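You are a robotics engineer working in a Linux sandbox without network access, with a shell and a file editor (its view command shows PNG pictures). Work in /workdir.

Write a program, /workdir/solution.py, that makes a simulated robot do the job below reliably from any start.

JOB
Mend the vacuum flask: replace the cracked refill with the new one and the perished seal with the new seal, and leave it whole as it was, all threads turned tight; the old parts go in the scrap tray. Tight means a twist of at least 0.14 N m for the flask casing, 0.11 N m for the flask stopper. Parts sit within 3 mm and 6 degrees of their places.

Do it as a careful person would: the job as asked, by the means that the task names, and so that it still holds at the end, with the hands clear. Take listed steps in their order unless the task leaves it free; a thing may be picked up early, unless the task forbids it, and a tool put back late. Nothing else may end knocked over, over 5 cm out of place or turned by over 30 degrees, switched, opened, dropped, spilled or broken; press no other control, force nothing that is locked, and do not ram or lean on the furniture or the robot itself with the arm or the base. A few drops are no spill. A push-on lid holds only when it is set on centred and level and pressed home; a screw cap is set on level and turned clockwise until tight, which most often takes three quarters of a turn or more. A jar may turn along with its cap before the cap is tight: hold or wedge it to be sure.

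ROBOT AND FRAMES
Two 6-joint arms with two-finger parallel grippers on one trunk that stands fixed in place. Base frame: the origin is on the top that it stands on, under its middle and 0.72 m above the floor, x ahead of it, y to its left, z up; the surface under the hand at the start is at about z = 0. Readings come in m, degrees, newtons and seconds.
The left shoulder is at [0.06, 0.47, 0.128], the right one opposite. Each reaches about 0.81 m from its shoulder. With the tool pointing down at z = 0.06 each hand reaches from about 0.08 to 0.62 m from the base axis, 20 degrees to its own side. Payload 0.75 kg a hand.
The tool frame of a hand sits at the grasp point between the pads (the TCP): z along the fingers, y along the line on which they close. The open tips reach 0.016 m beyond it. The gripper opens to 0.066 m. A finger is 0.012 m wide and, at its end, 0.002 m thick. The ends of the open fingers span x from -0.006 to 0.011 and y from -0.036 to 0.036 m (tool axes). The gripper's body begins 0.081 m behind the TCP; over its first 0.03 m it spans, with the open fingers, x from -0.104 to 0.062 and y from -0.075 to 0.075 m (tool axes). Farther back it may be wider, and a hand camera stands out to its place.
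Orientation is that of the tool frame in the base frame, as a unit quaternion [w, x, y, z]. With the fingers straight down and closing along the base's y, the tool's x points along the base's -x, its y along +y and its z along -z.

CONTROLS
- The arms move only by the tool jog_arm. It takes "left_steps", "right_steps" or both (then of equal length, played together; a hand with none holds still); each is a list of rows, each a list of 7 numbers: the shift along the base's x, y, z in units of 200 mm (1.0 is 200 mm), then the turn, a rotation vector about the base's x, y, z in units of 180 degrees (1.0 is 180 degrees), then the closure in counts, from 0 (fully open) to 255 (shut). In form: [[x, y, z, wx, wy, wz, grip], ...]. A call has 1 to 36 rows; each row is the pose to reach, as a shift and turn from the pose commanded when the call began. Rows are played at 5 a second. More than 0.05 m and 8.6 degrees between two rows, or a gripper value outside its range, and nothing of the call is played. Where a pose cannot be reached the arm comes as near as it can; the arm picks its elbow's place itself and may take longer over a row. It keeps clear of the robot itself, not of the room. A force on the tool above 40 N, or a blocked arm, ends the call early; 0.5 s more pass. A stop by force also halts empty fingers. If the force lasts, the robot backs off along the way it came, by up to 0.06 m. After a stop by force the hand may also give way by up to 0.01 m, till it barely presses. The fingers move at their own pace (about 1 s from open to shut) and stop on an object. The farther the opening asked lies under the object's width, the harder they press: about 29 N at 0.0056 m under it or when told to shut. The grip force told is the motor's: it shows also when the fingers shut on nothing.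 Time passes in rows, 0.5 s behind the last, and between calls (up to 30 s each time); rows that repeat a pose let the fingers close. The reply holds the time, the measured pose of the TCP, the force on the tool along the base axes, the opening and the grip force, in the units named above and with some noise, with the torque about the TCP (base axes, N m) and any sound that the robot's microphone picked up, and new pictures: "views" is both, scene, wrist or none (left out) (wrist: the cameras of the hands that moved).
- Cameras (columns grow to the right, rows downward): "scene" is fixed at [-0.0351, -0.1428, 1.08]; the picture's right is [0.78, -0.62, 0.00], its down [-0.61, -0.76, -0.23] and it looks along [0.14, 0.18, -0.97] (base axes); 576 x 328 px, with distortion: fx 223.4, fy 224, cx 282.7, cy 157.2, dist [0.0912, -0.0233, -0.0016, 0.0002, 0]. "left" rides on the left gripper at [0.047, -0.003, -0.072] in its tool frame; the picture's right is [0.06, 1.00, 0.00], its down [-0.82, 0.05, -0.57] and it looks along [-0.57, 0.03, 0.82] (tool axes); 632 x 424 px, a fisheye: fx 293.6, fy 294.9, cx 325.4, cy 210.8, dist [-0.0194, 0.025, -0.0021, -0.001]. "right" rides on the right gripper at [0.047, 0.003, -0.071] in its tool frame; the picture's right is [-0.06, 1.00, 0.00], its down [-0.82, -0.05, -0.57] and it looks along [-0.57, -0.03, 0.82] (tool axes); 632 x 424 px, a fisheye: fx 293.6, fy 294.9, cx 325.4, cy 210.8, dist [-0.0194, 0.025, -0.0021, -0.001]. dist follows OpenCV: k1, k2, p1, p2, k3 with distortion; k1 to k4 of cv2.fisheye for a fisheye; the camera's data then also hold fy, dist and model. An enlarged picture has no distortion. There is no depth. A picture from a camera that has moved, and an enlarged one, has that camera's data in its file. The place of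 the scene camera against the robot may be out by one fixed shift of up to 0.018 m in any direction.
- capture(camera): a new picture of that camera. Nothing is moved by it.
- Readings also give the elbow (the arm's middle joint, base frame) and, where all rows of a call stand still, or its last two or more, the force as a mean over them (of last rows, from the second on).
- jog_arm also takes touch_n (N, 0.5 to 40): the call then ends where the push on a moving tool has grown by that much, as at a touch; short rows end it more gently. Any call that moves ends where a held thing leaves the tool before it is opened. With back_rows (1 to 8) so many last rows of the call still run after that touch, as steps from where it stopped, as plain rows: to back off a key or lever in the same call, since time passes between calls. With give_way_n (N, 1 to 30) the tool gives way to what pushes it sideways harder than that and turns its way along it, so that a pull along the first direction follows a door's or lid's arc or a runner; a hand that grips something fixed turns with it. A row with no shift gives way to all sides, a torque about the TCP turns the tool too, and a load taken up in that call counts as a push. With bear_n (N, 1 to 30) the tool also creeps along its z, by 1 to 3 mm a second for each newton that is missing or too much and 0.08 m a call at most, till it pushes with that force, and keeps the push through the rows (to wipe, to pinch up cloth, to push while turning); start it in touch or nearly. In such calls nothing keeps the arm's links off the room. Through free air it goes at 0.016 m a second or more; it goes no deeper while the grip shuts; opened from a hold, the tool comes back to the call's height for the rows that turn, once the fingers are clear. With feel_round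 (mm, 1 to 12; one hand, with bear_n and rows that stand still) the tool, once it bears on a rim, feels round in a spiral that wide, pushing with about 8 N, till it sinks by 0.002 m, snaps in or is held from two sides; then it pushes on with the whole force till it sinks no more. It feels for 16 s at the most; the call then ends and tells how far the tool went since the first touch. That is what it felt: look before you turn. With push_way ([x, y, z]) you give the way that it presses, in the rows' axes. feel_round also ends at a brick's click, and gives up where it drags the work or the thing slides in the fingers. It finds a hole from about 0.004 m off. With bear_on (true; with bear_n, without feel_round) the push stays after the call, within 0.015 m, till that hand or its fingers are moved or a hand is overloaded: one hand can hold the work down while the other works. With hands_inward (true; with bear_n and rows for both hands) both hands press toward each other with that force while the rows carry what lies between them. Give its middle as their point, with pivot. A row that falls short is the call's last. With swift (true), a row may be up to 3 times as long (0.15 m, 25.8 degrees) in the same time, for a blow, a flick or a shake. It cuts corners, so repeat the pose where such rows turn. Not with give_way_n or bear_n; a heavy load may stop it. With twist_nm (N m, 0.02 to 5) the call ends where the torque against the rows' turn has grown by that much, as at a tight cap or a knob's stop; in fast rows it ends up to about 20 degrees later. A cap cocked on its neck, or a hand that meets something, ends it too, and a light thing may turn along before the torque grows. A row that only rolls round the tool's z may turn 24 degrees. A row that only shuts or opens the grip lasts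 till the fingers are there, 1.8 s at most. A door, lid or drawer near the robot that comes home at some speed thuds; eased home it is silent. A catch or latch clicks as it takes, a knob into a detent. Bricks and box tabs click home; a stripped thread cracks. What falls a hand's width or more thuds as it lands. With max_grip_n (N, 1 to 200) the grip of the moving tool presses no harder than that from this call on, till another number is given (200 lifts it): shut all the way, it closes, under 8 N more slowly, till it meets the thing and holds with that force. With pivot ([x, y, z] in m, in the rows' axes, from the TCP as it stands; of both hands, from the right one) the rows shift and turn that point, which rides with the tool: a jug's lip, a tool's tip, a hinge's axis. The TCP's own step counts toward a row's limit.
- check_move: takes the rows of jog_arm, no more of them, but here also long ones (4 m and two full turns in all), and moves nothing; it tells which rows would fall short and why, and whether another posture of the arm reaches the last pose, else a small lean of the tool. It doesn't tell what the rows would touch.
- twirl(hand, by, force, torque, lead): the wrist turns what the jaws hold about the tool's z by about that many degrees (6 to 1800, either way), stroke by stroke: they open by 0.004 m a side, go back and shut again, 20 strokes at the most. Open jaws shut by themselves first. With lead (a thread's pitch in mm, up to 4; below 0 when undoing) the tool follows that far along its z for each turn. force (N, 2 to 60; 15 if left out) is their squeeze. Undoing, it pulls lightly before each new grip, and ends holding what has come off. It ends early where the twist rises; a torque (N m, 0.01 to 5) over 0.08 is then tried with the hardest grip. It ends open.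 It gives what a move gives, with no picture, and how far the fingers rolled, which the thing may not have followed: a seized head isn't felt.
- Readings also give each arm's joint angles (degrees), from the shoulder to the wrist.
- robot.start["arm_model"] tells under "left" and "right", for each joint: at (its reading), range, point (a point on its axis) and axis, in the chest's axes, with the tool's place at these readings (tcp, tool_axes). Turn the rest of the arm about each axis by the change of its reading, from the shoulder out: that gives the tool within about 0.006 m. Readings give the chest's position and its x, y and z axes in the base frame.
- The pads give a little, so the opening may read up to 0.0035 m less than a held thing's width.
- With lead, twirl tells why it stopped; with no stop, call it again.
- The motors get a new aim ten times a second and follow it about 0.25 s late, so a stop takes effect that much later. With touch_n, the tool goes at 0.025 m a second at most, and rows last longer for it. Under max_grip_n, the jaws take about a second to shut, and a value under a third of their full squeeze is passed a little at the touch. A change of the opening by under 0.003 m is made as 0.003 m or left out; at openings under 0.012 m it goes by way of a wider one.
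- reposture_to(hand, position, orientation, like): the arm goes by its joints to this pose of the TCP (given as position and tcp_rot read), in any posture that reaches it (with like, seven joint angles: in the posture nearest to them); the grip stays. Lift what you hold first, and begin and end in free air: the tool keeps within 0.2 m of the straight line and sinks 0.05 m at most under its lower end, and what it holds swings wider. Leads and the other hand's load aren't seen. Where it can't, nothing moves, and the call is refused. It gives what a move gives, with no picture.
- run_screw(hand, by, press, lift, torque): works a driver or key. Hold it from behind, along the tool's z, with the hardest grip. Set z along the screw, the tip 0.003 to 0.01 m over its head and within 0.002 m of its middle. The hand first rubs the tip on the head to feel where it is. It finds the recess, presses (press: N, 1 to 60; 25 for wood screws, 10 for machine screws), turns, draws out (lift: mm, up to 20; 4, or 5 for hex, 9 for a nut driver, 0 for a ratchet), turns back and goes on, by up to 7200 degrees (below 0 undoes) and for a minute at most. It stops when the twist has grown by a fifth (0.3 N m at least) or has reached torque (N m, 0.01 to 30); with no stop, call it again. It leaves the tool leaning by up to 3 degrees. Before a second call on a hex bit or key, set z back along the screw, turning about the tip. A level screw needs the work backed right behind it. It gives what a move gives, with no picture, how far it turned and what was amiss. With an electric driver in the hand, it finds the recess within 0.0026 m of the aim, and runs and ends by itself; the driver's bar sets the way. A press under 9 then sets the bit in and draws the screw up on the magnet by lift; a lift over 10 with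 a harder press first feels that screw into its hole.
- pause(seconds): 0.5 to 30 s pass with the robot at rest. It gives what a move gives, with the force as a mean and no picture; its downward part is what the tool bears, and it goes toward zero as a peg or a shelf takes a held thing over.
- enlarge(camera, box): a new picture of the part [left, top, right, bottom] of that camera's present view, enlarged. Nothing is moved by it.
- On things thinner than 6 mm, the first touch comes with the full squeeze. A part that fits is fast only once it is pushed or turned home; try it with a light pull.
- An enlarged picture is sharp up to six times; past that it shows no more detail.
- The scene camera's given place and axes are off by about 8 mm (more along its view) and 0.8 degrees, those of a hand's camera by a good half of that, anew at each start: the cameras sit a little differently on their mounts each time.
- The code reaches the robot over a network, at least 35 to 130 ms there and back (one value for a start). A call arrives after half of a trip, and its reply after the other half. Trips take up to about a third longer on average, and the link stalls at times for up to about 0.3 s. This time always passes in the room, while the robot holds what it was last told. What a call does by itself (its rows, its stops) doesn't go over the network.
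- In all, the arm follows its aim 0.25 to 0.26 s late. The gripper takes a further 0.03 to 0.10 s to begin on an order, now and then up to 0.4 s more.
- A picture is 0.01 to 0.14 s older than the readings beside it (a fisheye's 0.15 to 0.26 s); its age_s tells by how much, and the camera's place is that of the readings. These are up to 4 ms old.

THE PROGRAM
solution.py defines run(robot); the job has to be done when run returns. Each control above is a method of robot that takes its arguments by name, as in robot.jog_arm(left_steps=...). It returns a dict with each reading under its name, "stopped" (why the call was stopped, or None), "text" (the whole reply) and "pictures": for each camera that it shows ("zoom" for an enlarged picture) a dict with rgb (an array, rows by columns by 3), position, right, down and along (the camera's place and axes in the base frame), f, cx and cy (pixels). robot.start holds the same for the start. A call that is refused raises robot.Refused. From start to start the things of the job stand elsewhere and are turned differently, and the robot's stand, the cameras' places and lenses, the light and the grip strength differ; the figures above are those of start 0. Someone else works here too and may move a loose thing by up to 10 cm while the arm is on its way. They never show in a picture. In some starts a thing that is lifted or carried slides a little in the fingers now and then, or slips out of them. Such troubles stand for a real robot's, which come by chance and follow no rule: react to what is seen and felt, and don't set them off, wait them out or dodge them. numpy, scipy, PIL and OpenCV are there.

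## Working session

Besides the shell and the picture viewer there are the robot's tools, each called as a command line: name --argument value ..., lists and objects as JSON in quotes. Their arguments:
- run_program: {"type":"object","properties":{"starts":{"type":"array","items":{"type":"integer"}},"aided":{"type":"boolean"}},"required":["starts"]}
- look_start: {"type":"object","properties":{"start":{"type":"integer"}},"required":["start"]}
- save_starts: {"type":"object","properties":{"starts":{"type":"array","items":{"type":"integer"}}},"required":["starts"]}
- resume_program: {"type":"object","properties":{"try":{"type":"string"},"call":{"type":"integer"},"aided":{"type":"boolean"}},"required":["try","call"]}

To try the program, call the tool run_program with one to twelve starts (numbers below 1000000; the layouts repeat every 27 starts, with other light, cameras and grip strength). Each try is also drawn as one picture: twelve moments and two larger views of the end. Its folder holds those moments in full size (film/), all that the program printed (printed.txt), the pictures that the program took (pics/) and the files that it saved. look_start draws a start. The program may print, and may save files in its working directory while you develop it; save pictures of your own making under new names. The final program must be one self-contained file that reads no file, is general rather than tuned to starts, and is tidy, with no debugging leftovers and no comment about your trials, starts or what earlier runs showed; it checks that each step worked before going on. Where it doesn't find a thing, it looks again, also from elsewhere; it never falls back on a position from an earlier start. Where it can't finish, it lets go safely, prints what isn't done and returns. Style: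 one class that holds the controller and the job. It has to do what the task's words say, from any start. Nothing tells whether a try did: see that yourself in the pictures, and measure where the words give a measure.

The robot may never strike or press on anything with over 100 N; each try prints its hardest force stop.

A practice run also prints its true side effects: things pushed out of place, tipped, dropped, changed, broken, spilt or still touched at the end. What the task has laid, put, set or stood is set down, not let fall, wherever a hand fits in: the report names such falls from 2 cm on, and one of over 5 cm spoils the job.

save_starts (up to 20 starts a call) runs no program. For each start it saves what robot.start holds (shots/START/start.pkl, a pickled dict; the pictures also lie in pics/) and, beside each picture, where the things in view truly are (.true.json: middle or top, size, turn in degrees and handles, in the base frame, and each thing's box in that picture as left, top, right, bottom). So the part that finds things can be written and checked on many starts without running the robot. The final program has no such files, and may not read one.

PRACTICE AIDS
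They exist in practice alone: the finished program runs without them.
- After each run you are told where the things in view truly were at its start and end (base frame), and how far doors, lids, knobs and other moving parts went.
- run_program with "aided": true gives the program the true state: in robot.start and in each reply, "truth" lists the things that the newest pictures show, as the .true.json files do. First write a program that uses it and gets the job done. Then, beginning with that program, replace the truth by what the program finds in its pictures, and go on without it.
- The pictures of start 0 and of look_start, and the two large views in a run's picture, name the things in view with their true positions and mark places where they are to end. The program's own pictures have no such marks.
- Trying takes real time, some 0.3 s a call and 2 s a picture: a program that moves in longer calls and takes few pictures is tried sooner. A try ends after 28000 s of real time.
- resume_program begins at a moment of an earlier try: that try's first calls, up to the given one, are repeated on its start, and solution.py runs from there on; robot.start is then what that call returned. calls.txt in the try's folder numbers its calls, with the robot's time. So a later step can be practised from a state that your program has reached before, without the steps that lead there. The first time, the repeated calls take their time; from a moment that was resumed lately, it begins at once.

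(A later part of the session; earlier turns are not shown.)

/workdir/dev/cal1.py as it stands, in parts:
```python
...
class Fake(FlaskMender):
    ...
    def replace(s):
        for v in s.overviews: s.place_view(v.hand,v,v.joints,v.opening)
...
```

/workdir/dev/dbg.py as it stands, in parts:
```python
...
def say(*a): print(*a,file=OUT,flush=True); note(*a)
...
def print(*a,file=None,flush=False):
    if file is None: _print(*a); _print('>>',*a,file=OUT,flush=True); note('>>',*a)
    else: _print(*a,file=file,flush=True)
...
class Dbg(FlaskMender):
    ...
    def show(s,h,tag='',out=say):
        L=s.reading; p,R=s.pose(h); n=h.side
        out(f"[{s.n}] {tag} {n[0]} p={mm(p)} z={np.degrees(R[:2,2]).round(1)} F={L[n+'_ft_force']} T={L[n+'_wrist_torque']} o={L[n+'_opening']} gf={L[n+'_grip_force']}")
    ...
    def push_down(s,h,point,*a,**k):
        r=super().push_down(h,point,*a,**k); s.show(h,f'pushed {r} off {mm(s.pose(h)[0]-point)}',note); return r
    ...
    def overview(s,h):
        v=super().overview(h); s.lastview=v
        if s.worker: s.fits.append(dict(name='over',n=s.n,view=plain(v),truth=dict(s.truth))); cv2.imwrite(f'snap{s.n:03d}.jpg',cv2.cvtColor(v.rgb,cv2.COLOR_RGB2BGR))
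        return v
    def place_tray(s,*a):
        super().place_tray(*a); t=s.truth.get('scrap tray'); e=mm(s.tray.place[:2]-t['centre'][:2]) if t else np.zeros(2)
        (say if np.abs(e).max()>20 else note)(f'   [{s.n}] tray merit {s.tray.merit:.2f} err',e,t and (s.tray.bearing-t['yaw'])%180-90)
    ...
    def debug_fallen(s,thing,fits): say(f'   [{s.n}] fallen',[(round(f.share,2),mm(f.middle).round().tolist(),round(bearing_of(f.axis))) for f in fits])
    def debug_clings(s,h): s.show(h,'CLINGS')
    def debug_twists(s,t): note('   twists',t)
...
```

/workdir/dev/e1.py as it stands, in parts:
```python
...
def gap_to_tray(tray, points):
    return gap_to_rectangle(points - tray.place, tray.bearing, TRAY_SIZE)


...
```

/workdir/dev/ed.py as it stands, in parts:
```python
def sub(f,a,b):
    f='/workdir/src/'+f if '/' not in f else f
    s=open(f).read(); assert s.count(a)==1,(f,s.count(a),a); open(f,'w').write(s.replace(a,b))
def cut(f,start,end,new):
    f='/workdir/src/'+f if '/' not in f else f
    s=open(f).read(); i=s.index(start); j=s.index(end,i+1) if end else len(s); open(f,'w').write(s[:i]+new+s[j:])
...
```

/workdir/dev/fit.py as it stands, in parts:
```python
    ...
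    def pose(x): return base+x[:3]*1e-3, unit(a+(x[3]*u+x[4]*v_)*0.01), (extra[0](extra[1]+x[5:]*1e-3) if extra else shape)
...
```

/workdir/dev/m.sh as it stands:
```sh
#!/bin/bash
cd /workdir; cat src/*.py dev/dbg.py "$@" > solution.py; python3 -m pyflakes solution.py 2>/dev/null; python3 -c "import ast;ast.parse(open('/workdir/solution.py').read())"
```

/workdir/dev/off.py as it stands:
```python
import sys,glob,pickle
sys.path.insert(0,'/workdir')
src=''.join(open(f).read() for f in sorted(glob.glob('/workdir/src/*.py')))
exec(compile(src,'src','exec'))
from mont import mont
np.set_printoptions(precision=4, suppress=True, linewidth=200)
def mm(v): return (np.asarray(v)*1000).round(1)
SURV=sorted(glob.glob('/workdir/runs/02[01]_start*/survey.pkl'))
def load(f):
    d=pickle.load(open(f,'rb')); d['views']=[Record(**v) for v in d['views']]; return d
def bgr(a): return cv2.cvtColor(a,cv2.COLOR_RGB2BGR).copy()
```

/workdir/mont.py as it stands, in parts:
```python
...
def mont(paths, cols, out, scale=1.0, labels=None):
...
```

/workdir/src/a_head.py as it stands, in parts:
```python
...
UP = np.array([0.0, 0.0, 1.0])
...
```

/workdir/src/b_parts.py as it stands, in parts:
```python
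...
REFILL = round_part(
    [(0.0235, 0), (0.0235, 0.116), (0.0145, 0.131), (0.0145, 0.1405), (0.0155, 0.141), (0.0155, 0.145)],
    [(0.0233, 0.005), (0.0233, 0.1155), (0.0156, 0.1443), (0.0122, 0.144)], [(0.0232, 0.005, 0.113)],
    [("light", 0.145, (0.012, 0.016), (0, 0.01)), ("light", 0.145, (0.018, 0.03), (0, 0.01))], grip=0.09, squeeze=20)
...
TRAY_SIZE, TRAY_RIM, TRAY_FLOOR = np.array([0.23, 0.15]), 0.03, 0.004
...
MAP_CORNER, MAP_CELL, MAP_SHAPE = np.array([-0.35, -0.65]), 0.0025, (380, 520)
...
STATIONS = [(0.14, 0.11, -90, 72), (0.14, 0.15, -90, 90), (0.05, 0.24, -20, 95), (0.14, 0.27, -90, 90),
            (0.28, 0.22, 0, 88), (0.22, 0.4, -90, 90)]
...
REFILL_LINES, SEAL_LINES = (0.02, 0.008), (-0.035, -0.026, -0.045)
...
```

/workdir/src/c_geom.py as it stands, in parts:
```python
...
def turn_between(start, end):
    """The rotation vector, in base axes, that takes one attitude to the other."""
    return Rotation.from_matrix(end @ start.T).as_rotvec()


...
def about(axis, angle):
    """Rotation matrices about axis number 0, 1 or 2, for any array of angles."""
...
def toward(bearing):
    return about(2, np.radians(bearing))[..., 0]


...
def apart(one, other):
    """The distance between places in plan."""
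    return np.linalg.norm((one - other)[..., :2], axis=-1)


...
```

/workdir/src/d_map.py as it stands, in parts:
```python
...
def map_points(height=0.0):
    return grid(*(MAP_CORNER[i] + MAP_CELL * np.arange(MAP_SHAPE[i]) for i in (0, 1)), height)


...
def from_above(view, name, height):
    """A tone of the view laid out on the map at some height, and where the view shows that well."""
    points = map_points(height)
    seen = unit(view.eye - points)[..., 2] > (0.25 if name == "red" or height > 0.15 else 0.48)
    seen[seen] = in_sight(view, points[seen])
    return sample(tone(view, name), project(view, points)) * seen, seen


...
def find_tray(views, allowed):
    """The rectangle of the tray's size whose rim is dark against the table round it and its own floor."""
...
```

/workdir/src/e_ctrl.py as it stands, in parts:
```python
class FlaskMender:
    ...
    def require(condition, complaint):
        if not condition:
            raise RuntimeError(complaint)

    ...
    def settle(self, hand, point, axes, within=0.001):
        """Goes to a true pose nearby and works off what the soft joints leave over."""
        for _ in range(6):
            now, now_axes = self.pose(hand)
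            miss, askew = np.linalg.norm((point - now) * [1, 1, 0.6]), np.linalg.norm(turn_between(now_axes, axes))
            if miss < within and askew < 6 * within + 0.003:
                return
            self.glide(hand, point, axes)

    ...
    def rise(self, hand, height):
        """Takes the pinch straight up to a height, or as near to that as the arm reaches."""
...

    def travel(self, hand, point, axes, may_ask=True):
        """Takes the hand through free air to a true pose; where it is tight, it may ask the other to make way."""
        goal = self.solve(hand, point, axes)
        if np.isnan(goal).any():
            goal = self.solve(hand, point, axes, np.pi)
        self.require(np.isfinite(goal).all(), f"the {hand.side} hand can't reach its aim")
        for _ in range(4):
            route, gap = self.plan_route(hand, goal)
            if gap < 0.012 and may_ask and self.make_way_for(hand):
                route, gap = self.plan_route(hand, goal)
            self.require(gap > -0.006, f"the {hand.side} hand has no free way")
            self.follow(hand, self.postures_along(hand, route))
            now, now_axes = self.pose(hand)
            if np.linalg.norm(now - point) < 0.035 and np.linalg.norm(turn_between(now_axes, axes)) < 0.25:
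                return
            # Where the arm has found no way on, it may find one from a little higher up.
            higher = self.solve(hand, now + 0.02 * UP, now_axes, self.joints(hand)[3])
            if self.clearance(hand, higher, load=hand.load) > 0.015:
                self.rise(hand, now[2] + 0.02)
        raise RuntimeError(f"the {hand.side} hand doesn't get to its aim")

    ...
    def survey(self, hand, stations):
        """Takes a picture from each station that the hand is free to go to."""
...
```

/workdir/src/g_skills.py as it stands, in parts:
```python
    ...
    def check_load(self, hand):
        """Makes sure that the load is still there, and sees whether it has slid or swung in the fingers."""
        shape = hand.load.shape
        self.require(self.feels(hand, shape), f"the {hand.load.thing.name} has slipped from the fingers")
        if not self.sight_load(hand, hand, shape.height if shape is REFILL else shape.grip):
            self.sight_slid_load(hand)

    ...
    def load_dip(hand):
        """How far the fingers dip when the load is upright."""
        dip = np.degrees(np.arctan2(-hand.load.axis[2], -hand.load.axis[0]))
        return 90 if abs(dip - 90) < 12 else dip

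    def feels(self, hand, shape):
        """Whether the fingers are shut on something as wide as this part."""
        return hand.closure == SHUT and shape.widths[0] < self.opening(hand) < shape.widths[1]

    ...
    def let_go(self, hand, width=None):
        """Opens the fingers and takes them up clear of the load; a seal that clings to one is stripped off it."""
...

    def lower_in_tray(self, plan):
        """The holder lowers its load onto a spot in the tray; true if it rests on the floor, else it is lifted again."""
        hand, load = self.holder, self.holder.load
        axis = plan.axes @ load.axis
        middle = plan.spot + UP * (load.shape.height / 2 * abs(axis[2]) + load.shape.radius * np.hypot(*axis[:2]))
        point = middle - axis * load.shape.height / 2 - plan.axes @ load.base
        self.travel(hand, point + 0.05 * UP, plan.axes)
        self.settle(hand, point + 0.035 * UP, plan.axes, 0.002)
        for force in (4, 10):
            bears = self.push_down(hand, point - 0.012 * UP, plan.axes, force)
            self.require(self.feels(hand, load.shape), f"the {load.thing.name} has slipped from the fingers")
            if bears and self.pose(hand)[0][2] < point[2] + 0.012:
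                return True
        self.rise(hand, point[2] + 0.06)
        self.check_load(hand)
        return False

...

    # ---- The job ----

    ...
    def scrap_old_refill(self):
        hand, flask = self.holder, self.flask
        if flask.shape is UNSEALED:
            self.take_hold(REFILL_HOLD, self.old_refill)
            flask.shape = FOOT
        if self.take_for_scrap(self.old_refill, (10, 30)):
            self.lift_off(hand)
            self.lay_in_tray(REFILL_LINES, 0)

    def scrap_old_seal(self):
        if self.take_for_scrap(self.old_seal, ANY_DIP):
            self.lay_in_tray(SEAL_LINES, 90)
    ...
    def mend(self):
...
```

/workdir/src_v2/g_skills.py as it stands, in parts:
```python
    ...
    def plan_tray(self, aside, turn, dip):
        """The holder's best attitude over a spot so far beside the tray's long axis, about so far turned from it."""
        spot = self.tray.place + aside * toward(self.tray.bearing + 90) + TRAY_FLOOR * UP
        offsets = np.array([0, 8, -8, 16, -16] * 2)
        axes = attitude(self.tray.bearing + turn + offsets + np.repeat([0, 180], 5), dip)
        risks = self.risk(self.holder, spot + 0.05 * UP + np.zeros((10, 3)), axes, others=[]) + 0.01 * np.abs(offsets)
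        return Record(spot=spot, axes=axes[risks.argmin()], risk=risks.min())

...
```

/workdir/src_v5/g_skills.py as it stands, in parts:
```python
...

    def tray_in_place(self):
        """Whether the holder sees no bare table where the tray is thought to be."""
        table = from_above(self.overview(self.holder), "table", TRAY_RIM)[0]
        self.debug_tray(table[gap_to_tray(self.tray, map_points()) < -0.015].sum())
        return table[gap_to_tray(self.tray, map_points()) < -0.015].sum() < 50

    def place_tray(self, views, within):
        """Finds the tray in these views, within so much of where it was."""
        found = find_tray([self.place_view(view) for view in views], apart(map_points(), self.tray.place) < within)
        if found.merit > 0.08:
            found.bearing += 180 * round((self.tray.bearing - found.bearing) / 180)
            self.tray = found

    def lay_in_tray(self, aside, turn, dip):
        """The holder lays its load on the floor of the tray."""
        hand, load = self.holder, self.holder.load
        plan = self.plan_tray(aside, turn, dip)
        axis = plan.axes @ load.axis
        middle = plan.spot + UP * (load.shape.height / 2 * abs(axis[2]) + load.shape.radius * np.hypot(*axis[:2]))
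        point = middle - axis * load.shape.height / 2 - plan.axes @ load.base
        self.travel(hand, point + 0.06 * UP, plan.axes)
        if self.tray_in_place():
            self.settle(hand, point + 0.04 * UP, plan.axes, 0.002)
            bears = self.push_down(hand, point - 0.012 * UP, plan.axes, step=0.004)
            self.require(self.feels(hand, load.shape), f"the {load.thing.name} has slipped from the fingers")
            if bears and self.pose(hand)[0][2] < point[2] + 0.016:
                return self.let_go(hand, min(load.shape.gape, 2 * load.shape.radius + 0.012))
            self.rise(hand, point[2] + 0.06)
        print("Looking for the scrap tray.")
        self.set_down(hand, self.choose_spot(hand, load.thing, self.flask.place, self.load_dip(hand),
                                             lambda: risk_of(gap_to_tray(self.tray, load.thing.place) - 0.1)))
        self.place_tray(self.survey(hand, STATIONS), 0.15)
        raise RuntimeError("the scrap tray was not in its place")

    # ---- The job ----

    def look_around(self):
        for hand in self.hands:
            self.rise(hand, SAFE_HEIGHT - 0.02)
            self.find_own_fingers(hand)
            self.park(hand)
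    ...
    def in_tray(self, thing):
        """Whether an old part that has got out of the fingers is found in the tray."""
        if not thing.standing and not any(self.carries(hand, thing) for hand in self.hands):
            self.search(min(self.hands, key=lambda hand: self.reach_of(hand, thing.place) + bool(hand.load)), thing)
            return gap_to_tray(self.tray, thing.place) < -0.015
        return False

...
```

```bash
cd /workdir/dev; cat > x41.py <<'E'
from off import *
import time
fs=sorted(glob.glob('/workdir/runs/*/hover*.pkl'))
ims=[]
def rect(im,place,b,c):
    p=place+ (np.array([[1,1,0],[1,-1,0],[-1,-1,0],[-1,1,0]])*np.r_[TRAY_SIZE/2,0])@about(2,np.radians(b)).T
    cv2.polylines(im,[((p[:,:2]-MAP_CORNER)/MAP_CELL)[:,::-1].round().astype(np.int32)],True,c,1)
for f in fs:
    d=pickle.load(open(f,'rb')); v=Record(**d['view']); t=d['truth']['scrap tray']; tp=np.array(t['centre'])*[1,1,0]
    found=find_tray([v],apart(map_points(),d['believed'][0])<0.13)
    print(f[-25:],d['held'][:4],d['k'],'off',int(1000*apart(d['believed'][0],tp)),'merit %.2f'%found.merit,'err',mm((found.place-tp)@about(2,np.radians(t['yaw'])))[:2].round(),(found.bearing-t['yaw']+90)%180-90)
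    val,seen=from_above(v,'light',TRAY_RIM-0.004); im=np.stack([(val+1)*255]*3,-1).astype(np.uint8); im[~seen]=(120,60,0)
    rect(im,found.place,found.bearing,(0,0,255)); c=((d['believed'][0][:2]-MAP_CORNER)/MAP_CELL).astype(int)
    ims.append(im[c[0]-100:c[0]+100,c[1]-100:c[1]+100])
mont(ims,7,'/workdir/v/m.png')
E
python3 x41.py
```

```text
085_start456/hover333.pkl crac 0 off 1 merit 0.07 err [ -2. -37.] 89.0
085_start456/hover336.pkl crac 1 off 92 merit 0.06 err [153. -73.] -19.0
085_start456/hover339.pkl crac 2 off 50 merit 0.06 err [17. -4.] -79.0
085_start456/hover342.pkl crac 3 off 40 merit 0.09 err [-13.  -7.] -82.0
085_start456/hover345.pkl crac 4 off 71 merit 0.06 err [ -6. -22.] 86.0
085_start456/hover348.pkl crac 5 off 61 merit 0.07 err [-49.  45.] 5.0
085_start456/hover351.pkl crac 6 off 92 merit 0.07 err [-9. -1.] 86.0
085_start456/hover409.pkl peri 0 off 1 merit 0.07 err [65. -6.] 83.0
085_start456/hover412.pkl peri 1 off 76 merit 0.06 err [ 40. -40.] -1.0
085_start456/hover415.pkl peri 2 off 74 merit 0.08 err [-9. 49.] 86.0
085_start456/hover418.pkl peri 3 off 75 merit 0.08 err [1. 4.] -88.0
085_start456/hover421.pkl peri 4 off 61 merit 0.08 err [ 3. -6.] 86.0
085_start456/hover424.pkl peri 5 off 59 merit 0.07 err [-105.   62.] -10.0
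085_start456/hover427.pkl peri 6 off 77 merit 0.09 err [-54.  27.] 5.0
086_start463/hover332.pkl crac 0 off 6 merit 0.07 err [-116.  -28.] -47.0
086_start463/hover335.pkl crac 1 off 92 merit 0.09 err [-35.  14.] 70.0
086_start463/hover338.pkl crac 2 off 75 merit 0.12 err [-16.   6.] 79.0
086_start463/hover341.pkl crac 5 off 75 merit 0.09 err [-7. -3.] 88.0
086_start463/hover344.pkl crac 6 off 67 merit 0.07 err [-56.  -9.] -11.0
086_start463/hover438.pkl peri 0 off 6 merit 0.13 err [-4. -1.] -89.0
086_start463/hover441.pkl peri 1 off 62 merit 0.07 err [-11.   8.] -86.0
086_start463/hover444.pkl peri 2 off 70 merit 0.11 err [-29.   0.] 88.0
086_start463/hover447.pkl peri 3 off 52 merit 0.02 err [ 36. -39.] 1.0
086_start463/hover450.pkl peri 4 off 44 merit 0.08 err [-72.  -1.] -86.0
```

View /workdir/v/m.png

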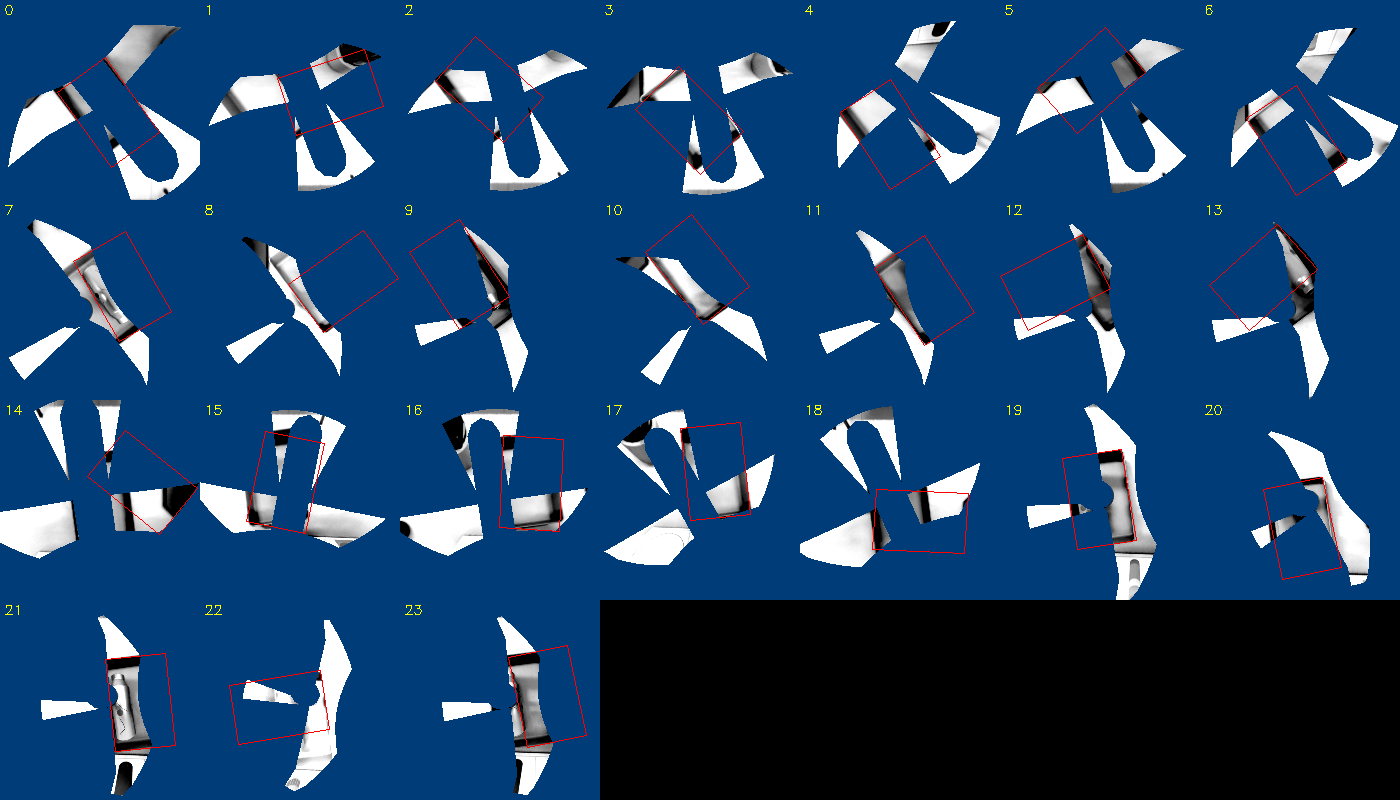

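```bash
cd /workdir/dev; cat > x42.py <<'E'
from off import *
fs=sorted(glob.glob('/workdir/runs/*/hover*.pkl'))
for f in fs:
    d=pickle.load(open(f,'rb')); v=Record(**d['view']); t=d['truth']['scrap tray']; tp=np.array(t['centre'])*[1,1,0]
    out=[]
    for place,b in (d['believed'],d['tray']):
        val,seen=from_above(v,'table',TRAY_RIM-0.004); light=from_above(v,'light',TRAY_RIM-0.004)[0]
        gap=gap_to_tray(Record(place=place,bearing=b),map_points())
        rim=seen&(np.abs(gap+0.003)<0.002); outside=seen&(np.abs(gap-0.02)<0.008)
        dark=cv2.erode(light,np.ones((7,7)))
        out.append('rim n %3d dark %.2f | out n %4d table %.2f'%(rim.sum(),(dark[rim]<-0.4).mean() if rim.any() else -1,outside.sum(),val[outside].mean()))
    print(f[-22:],d['held'][:4],d['k'],mm((d['believed'][0]-tp)@about(2,np.radians(d['tray'][1])))[:2].round(),' || '.join(out))
E
python3 x42.py
```

```text
_start456/hover333.pkl crac 0 [1. 0.] rim n 150 dark 0.97 | out n  630 table 1.00 || rim n 150 dark 0.97 | out n  630 table 1.00
_start456/hover336.pkl crac 1 [42. 82.] rim n 149 dark 0.00 | out n  574 table 1.00 || rim n  59 dark 1.00 | out n  169 table 0.46
_start456/hover339.pkl crac 2 [45. 23.] rim n 154 dark 0.00 | out n  586 table 0.78 || rim n  71 dark 1.00 | out n  374 table 0.81
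_start456/hover342.pkl crac 3 [-14.  38.] rim n 149 dark 0.50 | out n  580 table 0.57 || rim n 165 dark 0.99 | out n  593 table 0.32
_start456/hover345.pkl crac 4 [-30.  65.] rim n 148 dark 0.11 | out n  568 table 0.55 || rim n  96 dark 1.00 | out n  294 table 1.00
_start456/hover348.pkl crac 5 [ 13. -61.] rim n 166 dark 0.55 | out n  590 table 0.49 || rim n  82 dark 1.00 | out n  569 table 0.98
_start456/hover351.pkl crac 6 [-72.  58.] rim n 138 dark 0.13 | out n  560 table 0.54 || rim n 126 dark 1.00 | out n  629 table 0.79
_start456/hover409.pkl peri 0 [1. 0.] rim n  95 dark 1.00 | out n  418 table 1.00 || rim n  95 dark 1.00 | out n  418 table 1.00
_start456/hover412.pkl peri 1 [ 16. -75.] rim n  77 dark 0.58 | out n  318 table 0.24 || rim n 180 dark 0.96 | out n  692 table 0.36
_start456/hover415.pkl peri 2 [65. 36.] rim n  67 dark 0.36 | out n  303 table 0.42 || rim n 156 dark 1.00 | out n  397 table 1.00
_start456/hover418.pkl peri 3 [ 65. -38.] rim n  83 dark 0.30 | out n  357 table 0.42 || rim n 132 dark 1.00 | out n  365 table 0.59
_start456/hover421.pkl peri 4 [ -7. -61.] rim n  75 dark 0.77 | out n  323 table 0.90 || rim n 169 dark 1.00 | out n  515 table 0.93
_start456/hover424.pkl peri 5 [ 43. -40.] rim n  68 dark 0.53 | out n  305 table 0.16 || rim n  73 dark 1.00 | out n  264 table 0.99
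_start456/hover427.pkl peri 6 [ 76. -12.] rim n  73 dark 0.38 | out n  315 table 0.19 || rim n  49 dark 1.00 | out n  157 table 1.00
_start463/hover332.pkl crac 0 [2. 6.] rim n 170 dark 1.00 | out n  660 table 0.90 || rim n 170 dark 1.00 | out n  660 table 0.90
_start463/hover335.pkl crac 1 [66. 64.] rim n 154 dark 0.29 | out n  625 table 0.46 || rim n 139 dark 1.00 | out n  670 table 0.75
_start463/hover338.pkl crac 2 [ 38. -65.] rim n 162 dark 0.41 | out n  636 table 0.34 || rim n 146 dark 1.00 | out n  273 table 0.65
_start463/hover341.pkl crac 5 [ 63. -40.] rim n 149 dark 0.19 | out n  612 table 0.43 || rim n 120 dark 1.00 | out n  471 table 0.81
_start463/hover344.pkl crac 6 [-66.  16.] rim n 160 dark 0.51 | out n  629 table 0.52 || rim n 130 dark 1.00 | out n  568 table 0.99
_start463/hover438.pkl peri 0 [2. 6.] rim n 239 dark 1.00 | out n  973 table 0.72 || rim n 239 dark 1.00 | out n  973 table 0.72
_start463/hover441.pkl peri 1 [-60.  18.] rim n 225 dark 0.26 | out n  783 table 0.57 || rim n 157 dark 1.00 | out n  863 table 0.92
_start463/hover444.pkl peri 2 [-19. -68.] rim n 224 dark 0.80 | out n  918 table 0.21 || rim n 114 dark 1.00 | out n  416 table 0.29
_start463/hover447.pkl peri 3 [-49.  20.] rim n 224 dark 0.03 | out n  892 table 0.38 || rim n 227 dark 0.21 | out n  686 table 0.12
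_start463/hover450.pkl peri 4 [ -7. -44.] rim n 222 dark 0.87 | out n  935 table 0.21 || rim n 115 dark 1.00 | out n  449 table 0.31
```

```bash
cd /workdir/dev; cat ed.py; cat > /tmp/e.py <<'E'
from ed import *
cut(G,'    def lower_in_tray(self, plan):','    # ---- The job ----','''    def tray_in_place(self):
        """Whether the holder, from just over the tray, sees its dark rim wherever that should show."""
        light, seen = from_above(self.overview(self.holder), "light", TRAY_RIM - 0.004)
        rim = seen & (np.abs(gap_to_tray(self.tray, map_points()) + 0.003) < 0.002)
        missing = rim & (cv2.erode(light, np.ones((7, 7))) > -0.4)
        self.debug_rim(missing.sum(), rim.sum())
        return missing.sum() <= 0.1 * rim.sum()

    def over_tray(self, aside, turn):
        """Takes the holder's load over a line along the tray; gives the hand's pose in which it would rest there."""
        hand, load = self.holder, self.holder.load
        plan = self.plan_tray(aside * self.tray_side, turn, 90 * (load.shape is REFILL) + self.load_dip(hand))
        axis = plan.axes @ load.axis
        middle = plan.spot + UP * (load.shape.height / 2 * abs(axis[2]) + load.shape.radius * np.hypot(*axis[:2]))
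        point = middle - axis * load.shape.height / 2 - plan.axes @ load.base
        self.travel(hand, point + 0.055 * UP, plan.axes)
        self.settle(hand, point + 0.055 * UP, plan.axes, 0.002)
        return point, plan.axes

    def lower_in_tray(self, point, axes):
        """The holder lowers its load into the tray; true if it rests on the floor, else it is lifted again."""
        hand, load = self.holder, self.holder.load
        for height, force, step in ((0.02, 4, 0.006), (-0.012, 4, 0.003), (-0.012, 10, 0.003)):
            bears = self.push_down(hand, point + height * UP, axes, force, step)
            self.require(self.feels(hand, load.shape), f"the {load.thing.name} has slipped from the fingers")
            if bears and self.pose(hand)[0][2] < point[2] + 0.012:
                return True
        self.rise(hand, point[2] + 0.06)
        self.check_load(hand)
        return False

    def lay_in_tray(self, asides, turn):
        """The holder lays its load on the first of these lines along the tray that is free, and sees it lie there."""
        hand, load = self.holder, self.holder.load
        self.over_tray(asides[0], turn)
        if not self.tray_in_place():
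            print("Looking for the scrap tray.")
            self.place_tray(self.survey(hand, STATIONS[:4]), 0.012, 0.15)
        if any(self.lower_in_tray(*self.over_tray(aside, turn)) for aside in asides):
            load.thing.place[:] = self.pose(hand)[0] * [1, 1, 0]
            self.let_go(hand, min(load.shape.gape, 2 * load.shape.radius + 0.012))
        views = self.survey(hand, STATIONS[:4])
        self.place_tray(views, 0.035, 0.15)
        self.require(not hand.load and self.in_tray(load.thing, views), f"the {load.thing.name} is not in the tray")

''')
sub(G,'''            self.lay_in_tray(REFILL_LINES, 0)
''','''            self.lay_in_tray(REFILL_LINES, 0)
        if (self.old_refill.place - self.tray.place) @ toward(self.tray.bearing + 90) * self.tray_side < -0.005:
            self.tray_side *= -1
''')
sub(E,'''    def travel(self, hand, point, axes, may_ask=True):
        """Takes the hand through free air to a true pose; where it is tight, it may ask the other to make way."""
''','''    def is_at(self, hand, point, axes, within):
        now, now_axes = self.pose(hand)
        return np.linalg.norm(now - point) < within and np.linalg.norm(turn_between(now_axes, axes)) < 7 * within

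    def travel(self, hand, point, axes, may_ask=True):
        """Takes the hand through free air to a true pose; where it is tight, it may ask the other to make way."""
        if self.is_at(hand, point, axes, 0.008):
            return
''')
sub(E,'''            now, now_axes = self.pose(hand)
            if np.linalg.norm(now - point) < 0.035 and np.linalg.norm(turn_between(now_axes, axes)) < 0.25:
                return
            # Where the arm has found no way on, it may find one from a little higher up.
''','''            if self.is_at(hand, point, axes, 0.035):
                return
            # Where the arm has found no way on, it may find one from a little higher up.
            now, now_axes = self.pose(hand)
''')
s=open('dbg.py').read()
s=s.replace("    def debug_clings(","    def debug_rim(s,a,b): (say if a>0.04*b else note)(f'   [{s.n}] rim missing {a} of {b}')\n    def debug_clings(")
open('dbg.py','w').write(s)
E
python3 -c "exec(open('/tmp/e.py').read())"; grep -n "The job ----" -B4 -A3 ../src/g_skills.py
cat > t_tray.py <<'E'
UNTIL='scrap_old_seal'
MAXTROUBLE=2
RUN,N='079_start456',324
class Dbg2(Dbg):
    def lay_in_tray(s,asides,turn):
        if not hasattr(s,'done%d'%turn):
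            setattr(s,'done%d'%turn,1); s.tray=Record(place=s.tray.place+toward(s.tray.bearing+60+turn)*0.06*(-1 if turn else 1)*s.tray_side,bearing=s.tray.bearing+20,merit=0.3); say('tray belief shifted')
        return super().lay_in_tray(asides,turn)
Dbg=Dbg2
def main(s):
    s.load(RUN,'pull_old_seal'); s.n=N
    s.mend()
E
cd ..; dev/m.sh dev/t_tray.py
```

```text
def sub(f,a,b):
    f='/workdir/src/'+f if '/' not in f else f
    s=open(f).read(); assert s.count(a)==1,(f,s.count(a),a); open(f,'w').write(s.replace(a,b))
def cut(f,start,end,new):
    f='/workdir/src/'+f if '/' not in f else f
    s=open(f).read(); i=s.index(start); j=s.index(end,i+1) if end else len(s); open(f,'w').write(s[:i]+new+s[j:])
A,B,C,D,E,F,G='a_head.py b_parts.py c_geom.py d_map.py e_ctrl.py f_plan.py g_skills.py'.split()
386-        views = self.survey(hand, STATIONS[:4])
387-        self.place_tray(views, 0.035, 0.15)
388-        self.require(not hand.load and self.in_tray(load.thing, views), f"the {load.thing.name} is not in the tray")
389-
390:    # ---- The job ----
391-
392-    def look_around(self):
393-        for hand in self.hands:
```

resume_program --try "079_start456" --call 324 --aided true

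```text
start 456: the program ran to its end; ended at 719 s after 221 calls; force stops 0; side effects: none; picture: runs/087_start456/film.png
truly, at the start (base frame, m): flask foot middle [0.119, 0.019, 0.018], turned 73.0 degrees; new refill middle [0.2, 0.045, 0.073], turned 100.0 degrees; new seal middle [0.039, 0.2, 0.006], turned 68.0 degrees; flask casing middle [0.119, 0.019, 0.103], turned 73.0 degrees; flask cup middle [0.119, 0.019, 0.179], turned 73.0 degrees; scrap tray top [0.139, -0.221, 0.004], turned 127.0 degrees; scrap tray middle [0.139, -0.221, 0.015], turned 127.0 degrees
truly, at the end (base frame, m): flask foot middle [0.262, 0.157, 0.018], turned 134.0 degrees; new refill middle [0.2, 0.045, 0.073], turned 100.0 degrees; new seal middle [0.039, 0.2, 0.006], turned 68.0 degrees; flask casing middle [0.189, 0.252, 0.079], turned 134.0 degrees; flask cup middle [0.189, 0.252, 0.155], turned 134.0 degrees; cracked refill middle [0.132, -0.159, 0.028], turned -53.0 degrees; perished seal middle [0.156, -0.232, 0.01], turned -36.0 degrees; scrap tray top [0.138, -0.213, 0.004], turned 128.0 degrees; scrap tray middle [0.138, -0.213, 0.015], turned 128.0 degrees; leaflet middle [-0.182, -0.144, 0.133], turned 94.0 degrees
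Looking for the scrap tray.
scrap_old_refill: the cracked refill is not in the tray
Looking for the scrap tray.
Looking for the scrap tray.
```

```bash
cd /workdir; cut -c1-170 runs/087_start456/more.txt | grep -v "File\|^ *[~^]\|^    [a-z]"; cd runs/087_start456; ls snap*; python3 ../../mont.py ../../v/m.png 3 $(ls snap*.jpg | head -6)
```

```text
   [330] load r sees REFILL 0.82 0.72 off [ 1.3  0.  -1.5] tilt [ 0.9 -0.9] was [ 0.2 -0.4]
tray belief shifted
   [334] rim missing 136 of 150
>> Looking for the scrap tray.
   [346] tray merit 0.30 err [-5.3 60.7] 19.0
[356] pushed True off [-0.5  0.4  5.9] r p=[ 114.6 -151.8   48. ] z=[-5.7 -8.5] F=[-1.0, -2.4, 8.1] T=[0.1, 0.0, -0.05] o=0.0458 gf=19.0
[358] pushed True off [-0.4  0.4 37.8] r p=[ 114.6 -151.8   47.9] z=[-5.9 -8.4] F=[-0.3, 0.3, 10.4] T=[-0.05, -0.01, -0.01] o=0.0456 gf=18.9
[360] pushed True off [-0.2  0.3 37.7] r p=[ 114.8 -151.9   47.8] z=[-5.7 -8.3] F=[0.0, 0.3, 16.3] T=[-0.15, 0.24, 0.0] o=0.0458 gf=18.3
   [364] load r sees REFILL 0.87 0.77 off [-0.   0.4  1.1] tilt [32.2 47.4] was [32.  47.5]
[374] pushed True off [-0.8 -1.3  3. ] r p=[ 124.1 -160.4   45. ] z=[-5.4 -8.2] F=[-0.2, -1.9, -0.5] T=[0.12, -0.04, -0.01] o=0.0458 gf=19.1
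[377] pushed True off [-0.3 -0.7 33.9] r p=[ 124.6 -159.8   43.9] z=[-5.8 -8.1] F=[0.1, -1.0, 0.7] T=[0.13, 0.04, -0.02] o=0.0458 gf=19.7
[380] pushed True off [ 0.4 -2.7 30.4] r p=[ 125.2 -161.9   40.4] z=[-5.4 -8.7] F=[-0.4, -1.9, -0.5] T=[-0.05, -0.05, 0.03] o=0.0461 gf=19.8
   [384] load r sees REFILL 0.44 0.22 off [-4.1  2.1  5.8] tilt [34.8 45.4] was [32.  47.5]
   [386] slid? REFILL best 0.86 0.83 1.60 off [ 0.1  0.4 -9.3] swing 10
   [398] tray merit 0.30 err [-5.3 58.7] 19.0
>> scrap_old_refill: the cracked refill is not in the tray
Traceback (most recent call last):
RuntimeError: the cracked refill is not in the tray

   [398] at lay_in_tray < lay_in_tray < scrap_old_refill
[398]  l p=[219.7 394.9 329.1] z=[-2.4  0.5] F=[0.7, 0.9, 0.5] T=[-0.02, 0.0, -0.01] o=0.0659 gf=0.0
[398]  r p=[ 138.1 -271.2  320.3] z=[-1.2 -0.8] F=[1.7, 2.8, 3.0] T=[-0.03, 0.07, 0.01] o=0.0461 gf=19.7
   T flask foot [0.262, 0.157, 0.018] yaw 134.0 tilt 0 [0.0, 0.036]
   T new refill [0.2, 0.045, 0.073] yaw 100.0 tilt 0 [0.0, 0.145]
   T new seal [0.039, 0.2, 0.006] yaw 68.0 tilt 0 [0.0, 0.012]
   T flask casing [0.189, 0.252, 0.079] yaw 134.0 tilt 0 [0.0, 0.158]
   T flask cup [0.189, 0.252, 0.155] yaw 134.0 tilt 0 [0.131, 0.179]
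   T cracked refill [0.135, -0.27, 0.329] yaw 132.0 tilt 71 [0.277, 0.38]
   T perished seal [0.096, 0.101, 0.006] yaw -159.0 tilt 0 [0.0, 0.012]
   [406] rim missing 124 of 156
>> Looking for the scrap tray.
   [418] tray merit 0.30 err [-5.3 58.7] 19.0
[428] pushed True off [0.3 0.3 5.4] r p=[ 114.7 -152.9   44.6] z=[-11.2 -15.7] F=[0.5, 1.4, 9.1] T=[-0.04, 0.02, 0.03] o=0.0456 gf=18.8
[431] pushed True off [ 0.3  0.5 37.2] r p=[ 114.7 -152.8   44.3] z=[-10.9 -15.9] F=[0.3, 0.2, 10.9] T=[0.01, 0.01, 0.02] o=0.0456 gf=18.5
[434] pushed True off [ 0.2  0.5 30.7] r p=[ 114.6 -152.8   37.8] z=[-11.3 -16.2] F=[0.5, 3.7, 5.3] T=[-0.04, 0.09, -0.05] o=0.0456 gf=18.4
   [438] load r sees REFILL 0.79 0.72 off [-0.3 -0.1  6.2] tilt [32.4 47.2] was [32.2 47.4]
[448] pushed False off [ 2.2 -0.3 -4.3] r p=[ 132.  -152.1   27.7] z=[11.2 16.6] F=[1.0, -3.2, 12.0] T=[0.21, 0.16, 0.03] o=0.0424 gf=19.0
[451] pushed True off [ 1.9 -1.8 23.7] r p=[ 131.8 -153.6   23.7] z=[11.3 16.4] F=[2.5, 0.8, 7.1] T=[0.29, 0.07, 0.0] o=0.0421 gf=18.3
   [469] tray merit 0.30 err [0.5 1.5] 2.0
   peak cracked refill [ 135. -160.    0.] 0.16
== saved scrap_old_refill at call 469 t=609.2
   T flask foot [0.262, 0.157, 0.018] yaw 134.0 tilt 0 [0.0, 0.036]
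   T new refill [0.2, 0.045, 0.073] yaw 100.0 tilt 0 [0.0, 0.145]
   T new seal [0.039, 0.2, 0.006] yaw 68.0 tilt 0 [0.0, 0.012]
   T flask casing [0.189, 0.252, 0.079] yaw 134.0 tilt 0 [0.0, 0.158]
   T flask cup [0.189, 0.252, 0.155] yaw 134.0 tilt 0 [0.131, 0.179]
   T cracked refill [0.131, -0.16, 0.027] yaw -52.0 tilt 90 [-0.001, 0.055]
   T perished seal [0.096, 0.101, 0.006] yaw -159.0 tilt 0 [0.0, 0.012]
   [472] fit r OLD_SEAL 0.92 off [-3.  -1.3 -2.6] tilt [-0.2  0.3]
   [477] fit r OLD_SEAL 0.92 off [ 0.  -0.1 -0.6] tilt [-0.3 -0.1]
[494] grip r p=[99.5 82.5  6.9] z=[-0.1 -0.3] F=[0.3, 6.6, -0.5] T=[-0.13, 0.07, -0.01] o=0.0095 gf=15.8
tray belief shifted
   [497] travel ended off [ 0.  0. -6.  1.  9. -0.] at [ 57.   0. 114.  -2.  71.  89.]
   [500] rim missing 44 of 75
>> Looking for the scrap tray.
   [512] tray merit 0.30 err [0.5 4. ] 2.0
[520] pushed False off [ 1.1  1.1 -1. ] r p=[ 174.  -225.6   30. ] z=[0.3 0.4] F=[0.5, 1.5, 2.4] T=[-0.08, 0.02, 0.03] o=0.0095 gf=15.8
[528] pushed True off [ 0.3  0.6 13.6] r p=[ 173.1 -226.2   12.6] z=[0.2 0.1] F=[-0.5, 0.1, 5.7] T=[0.23, -0.02, 0.03] o=0.0095 gf=15.6
[532] grip r p=[ 173.9 -225.7   43.2] z=[0.4 0.2] F=[0.0, -0.5, -2.2] T=[0.03, 0.03, -0.04] o=0.0 gf=13.0
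   [545] tray merit 0.30 err [-0.5  3. ] 1.0
   peak perished seal [ 160. -230.    0.] 0.28
== saved scrap_old_seal at call 545 t=718.9
   T flask foot [0.262, 0.157, 0.018] yaw 134.0 tilt 0 [0.0, 0.036]
   T new refill [0.2, 0.045, 0.073] yaw 100.0 tilt 0 [0.0, 0.145]
   T new seal [0.039, 0.2, 0.006] yaw 68.0 tilt 0 [0.0, 0.012]
   T flask casing [0.189, 0.252, 0.079] yaw 134.0 tilt 0 [0.0, 0.158]
   T flask cup [0.189, 0.252, 0.155] yaw 134.0 tilt 0 [0.131, 0.179]
   T cracked refill [0.132, -0.159, 0.028] yaw -53.0 tilt 90 [0.0, 0.055]
   T perished seal [0.156, -0.232, 0.01] yaw -36.0 tilt 0 [0.004, 0.016]
| scrap_old_refi 469, scrap_old_seal 545 | calls 545 t 718.9
snap334.jpg
snap337.jpg
snap340.jpg
snap343.jpg
snap346.jpg
snap386.jpg
snap389.jpg
snap392.jpg
snap395.jpg
snap398.jpg
snap406.jpg
snap409.jpg
snap412.jpg
snap415.jpg
snap418.jpg
snap460.jpg
snap463.jpg
snap466.jpg
snap469.jpg
snap500.jpg
snap503.jpg
snap506.jpg
snap509.jpg
snap512.jpg
snap536.jpg
snap539.jpg
snap542.jpg
snap545.jpg
```

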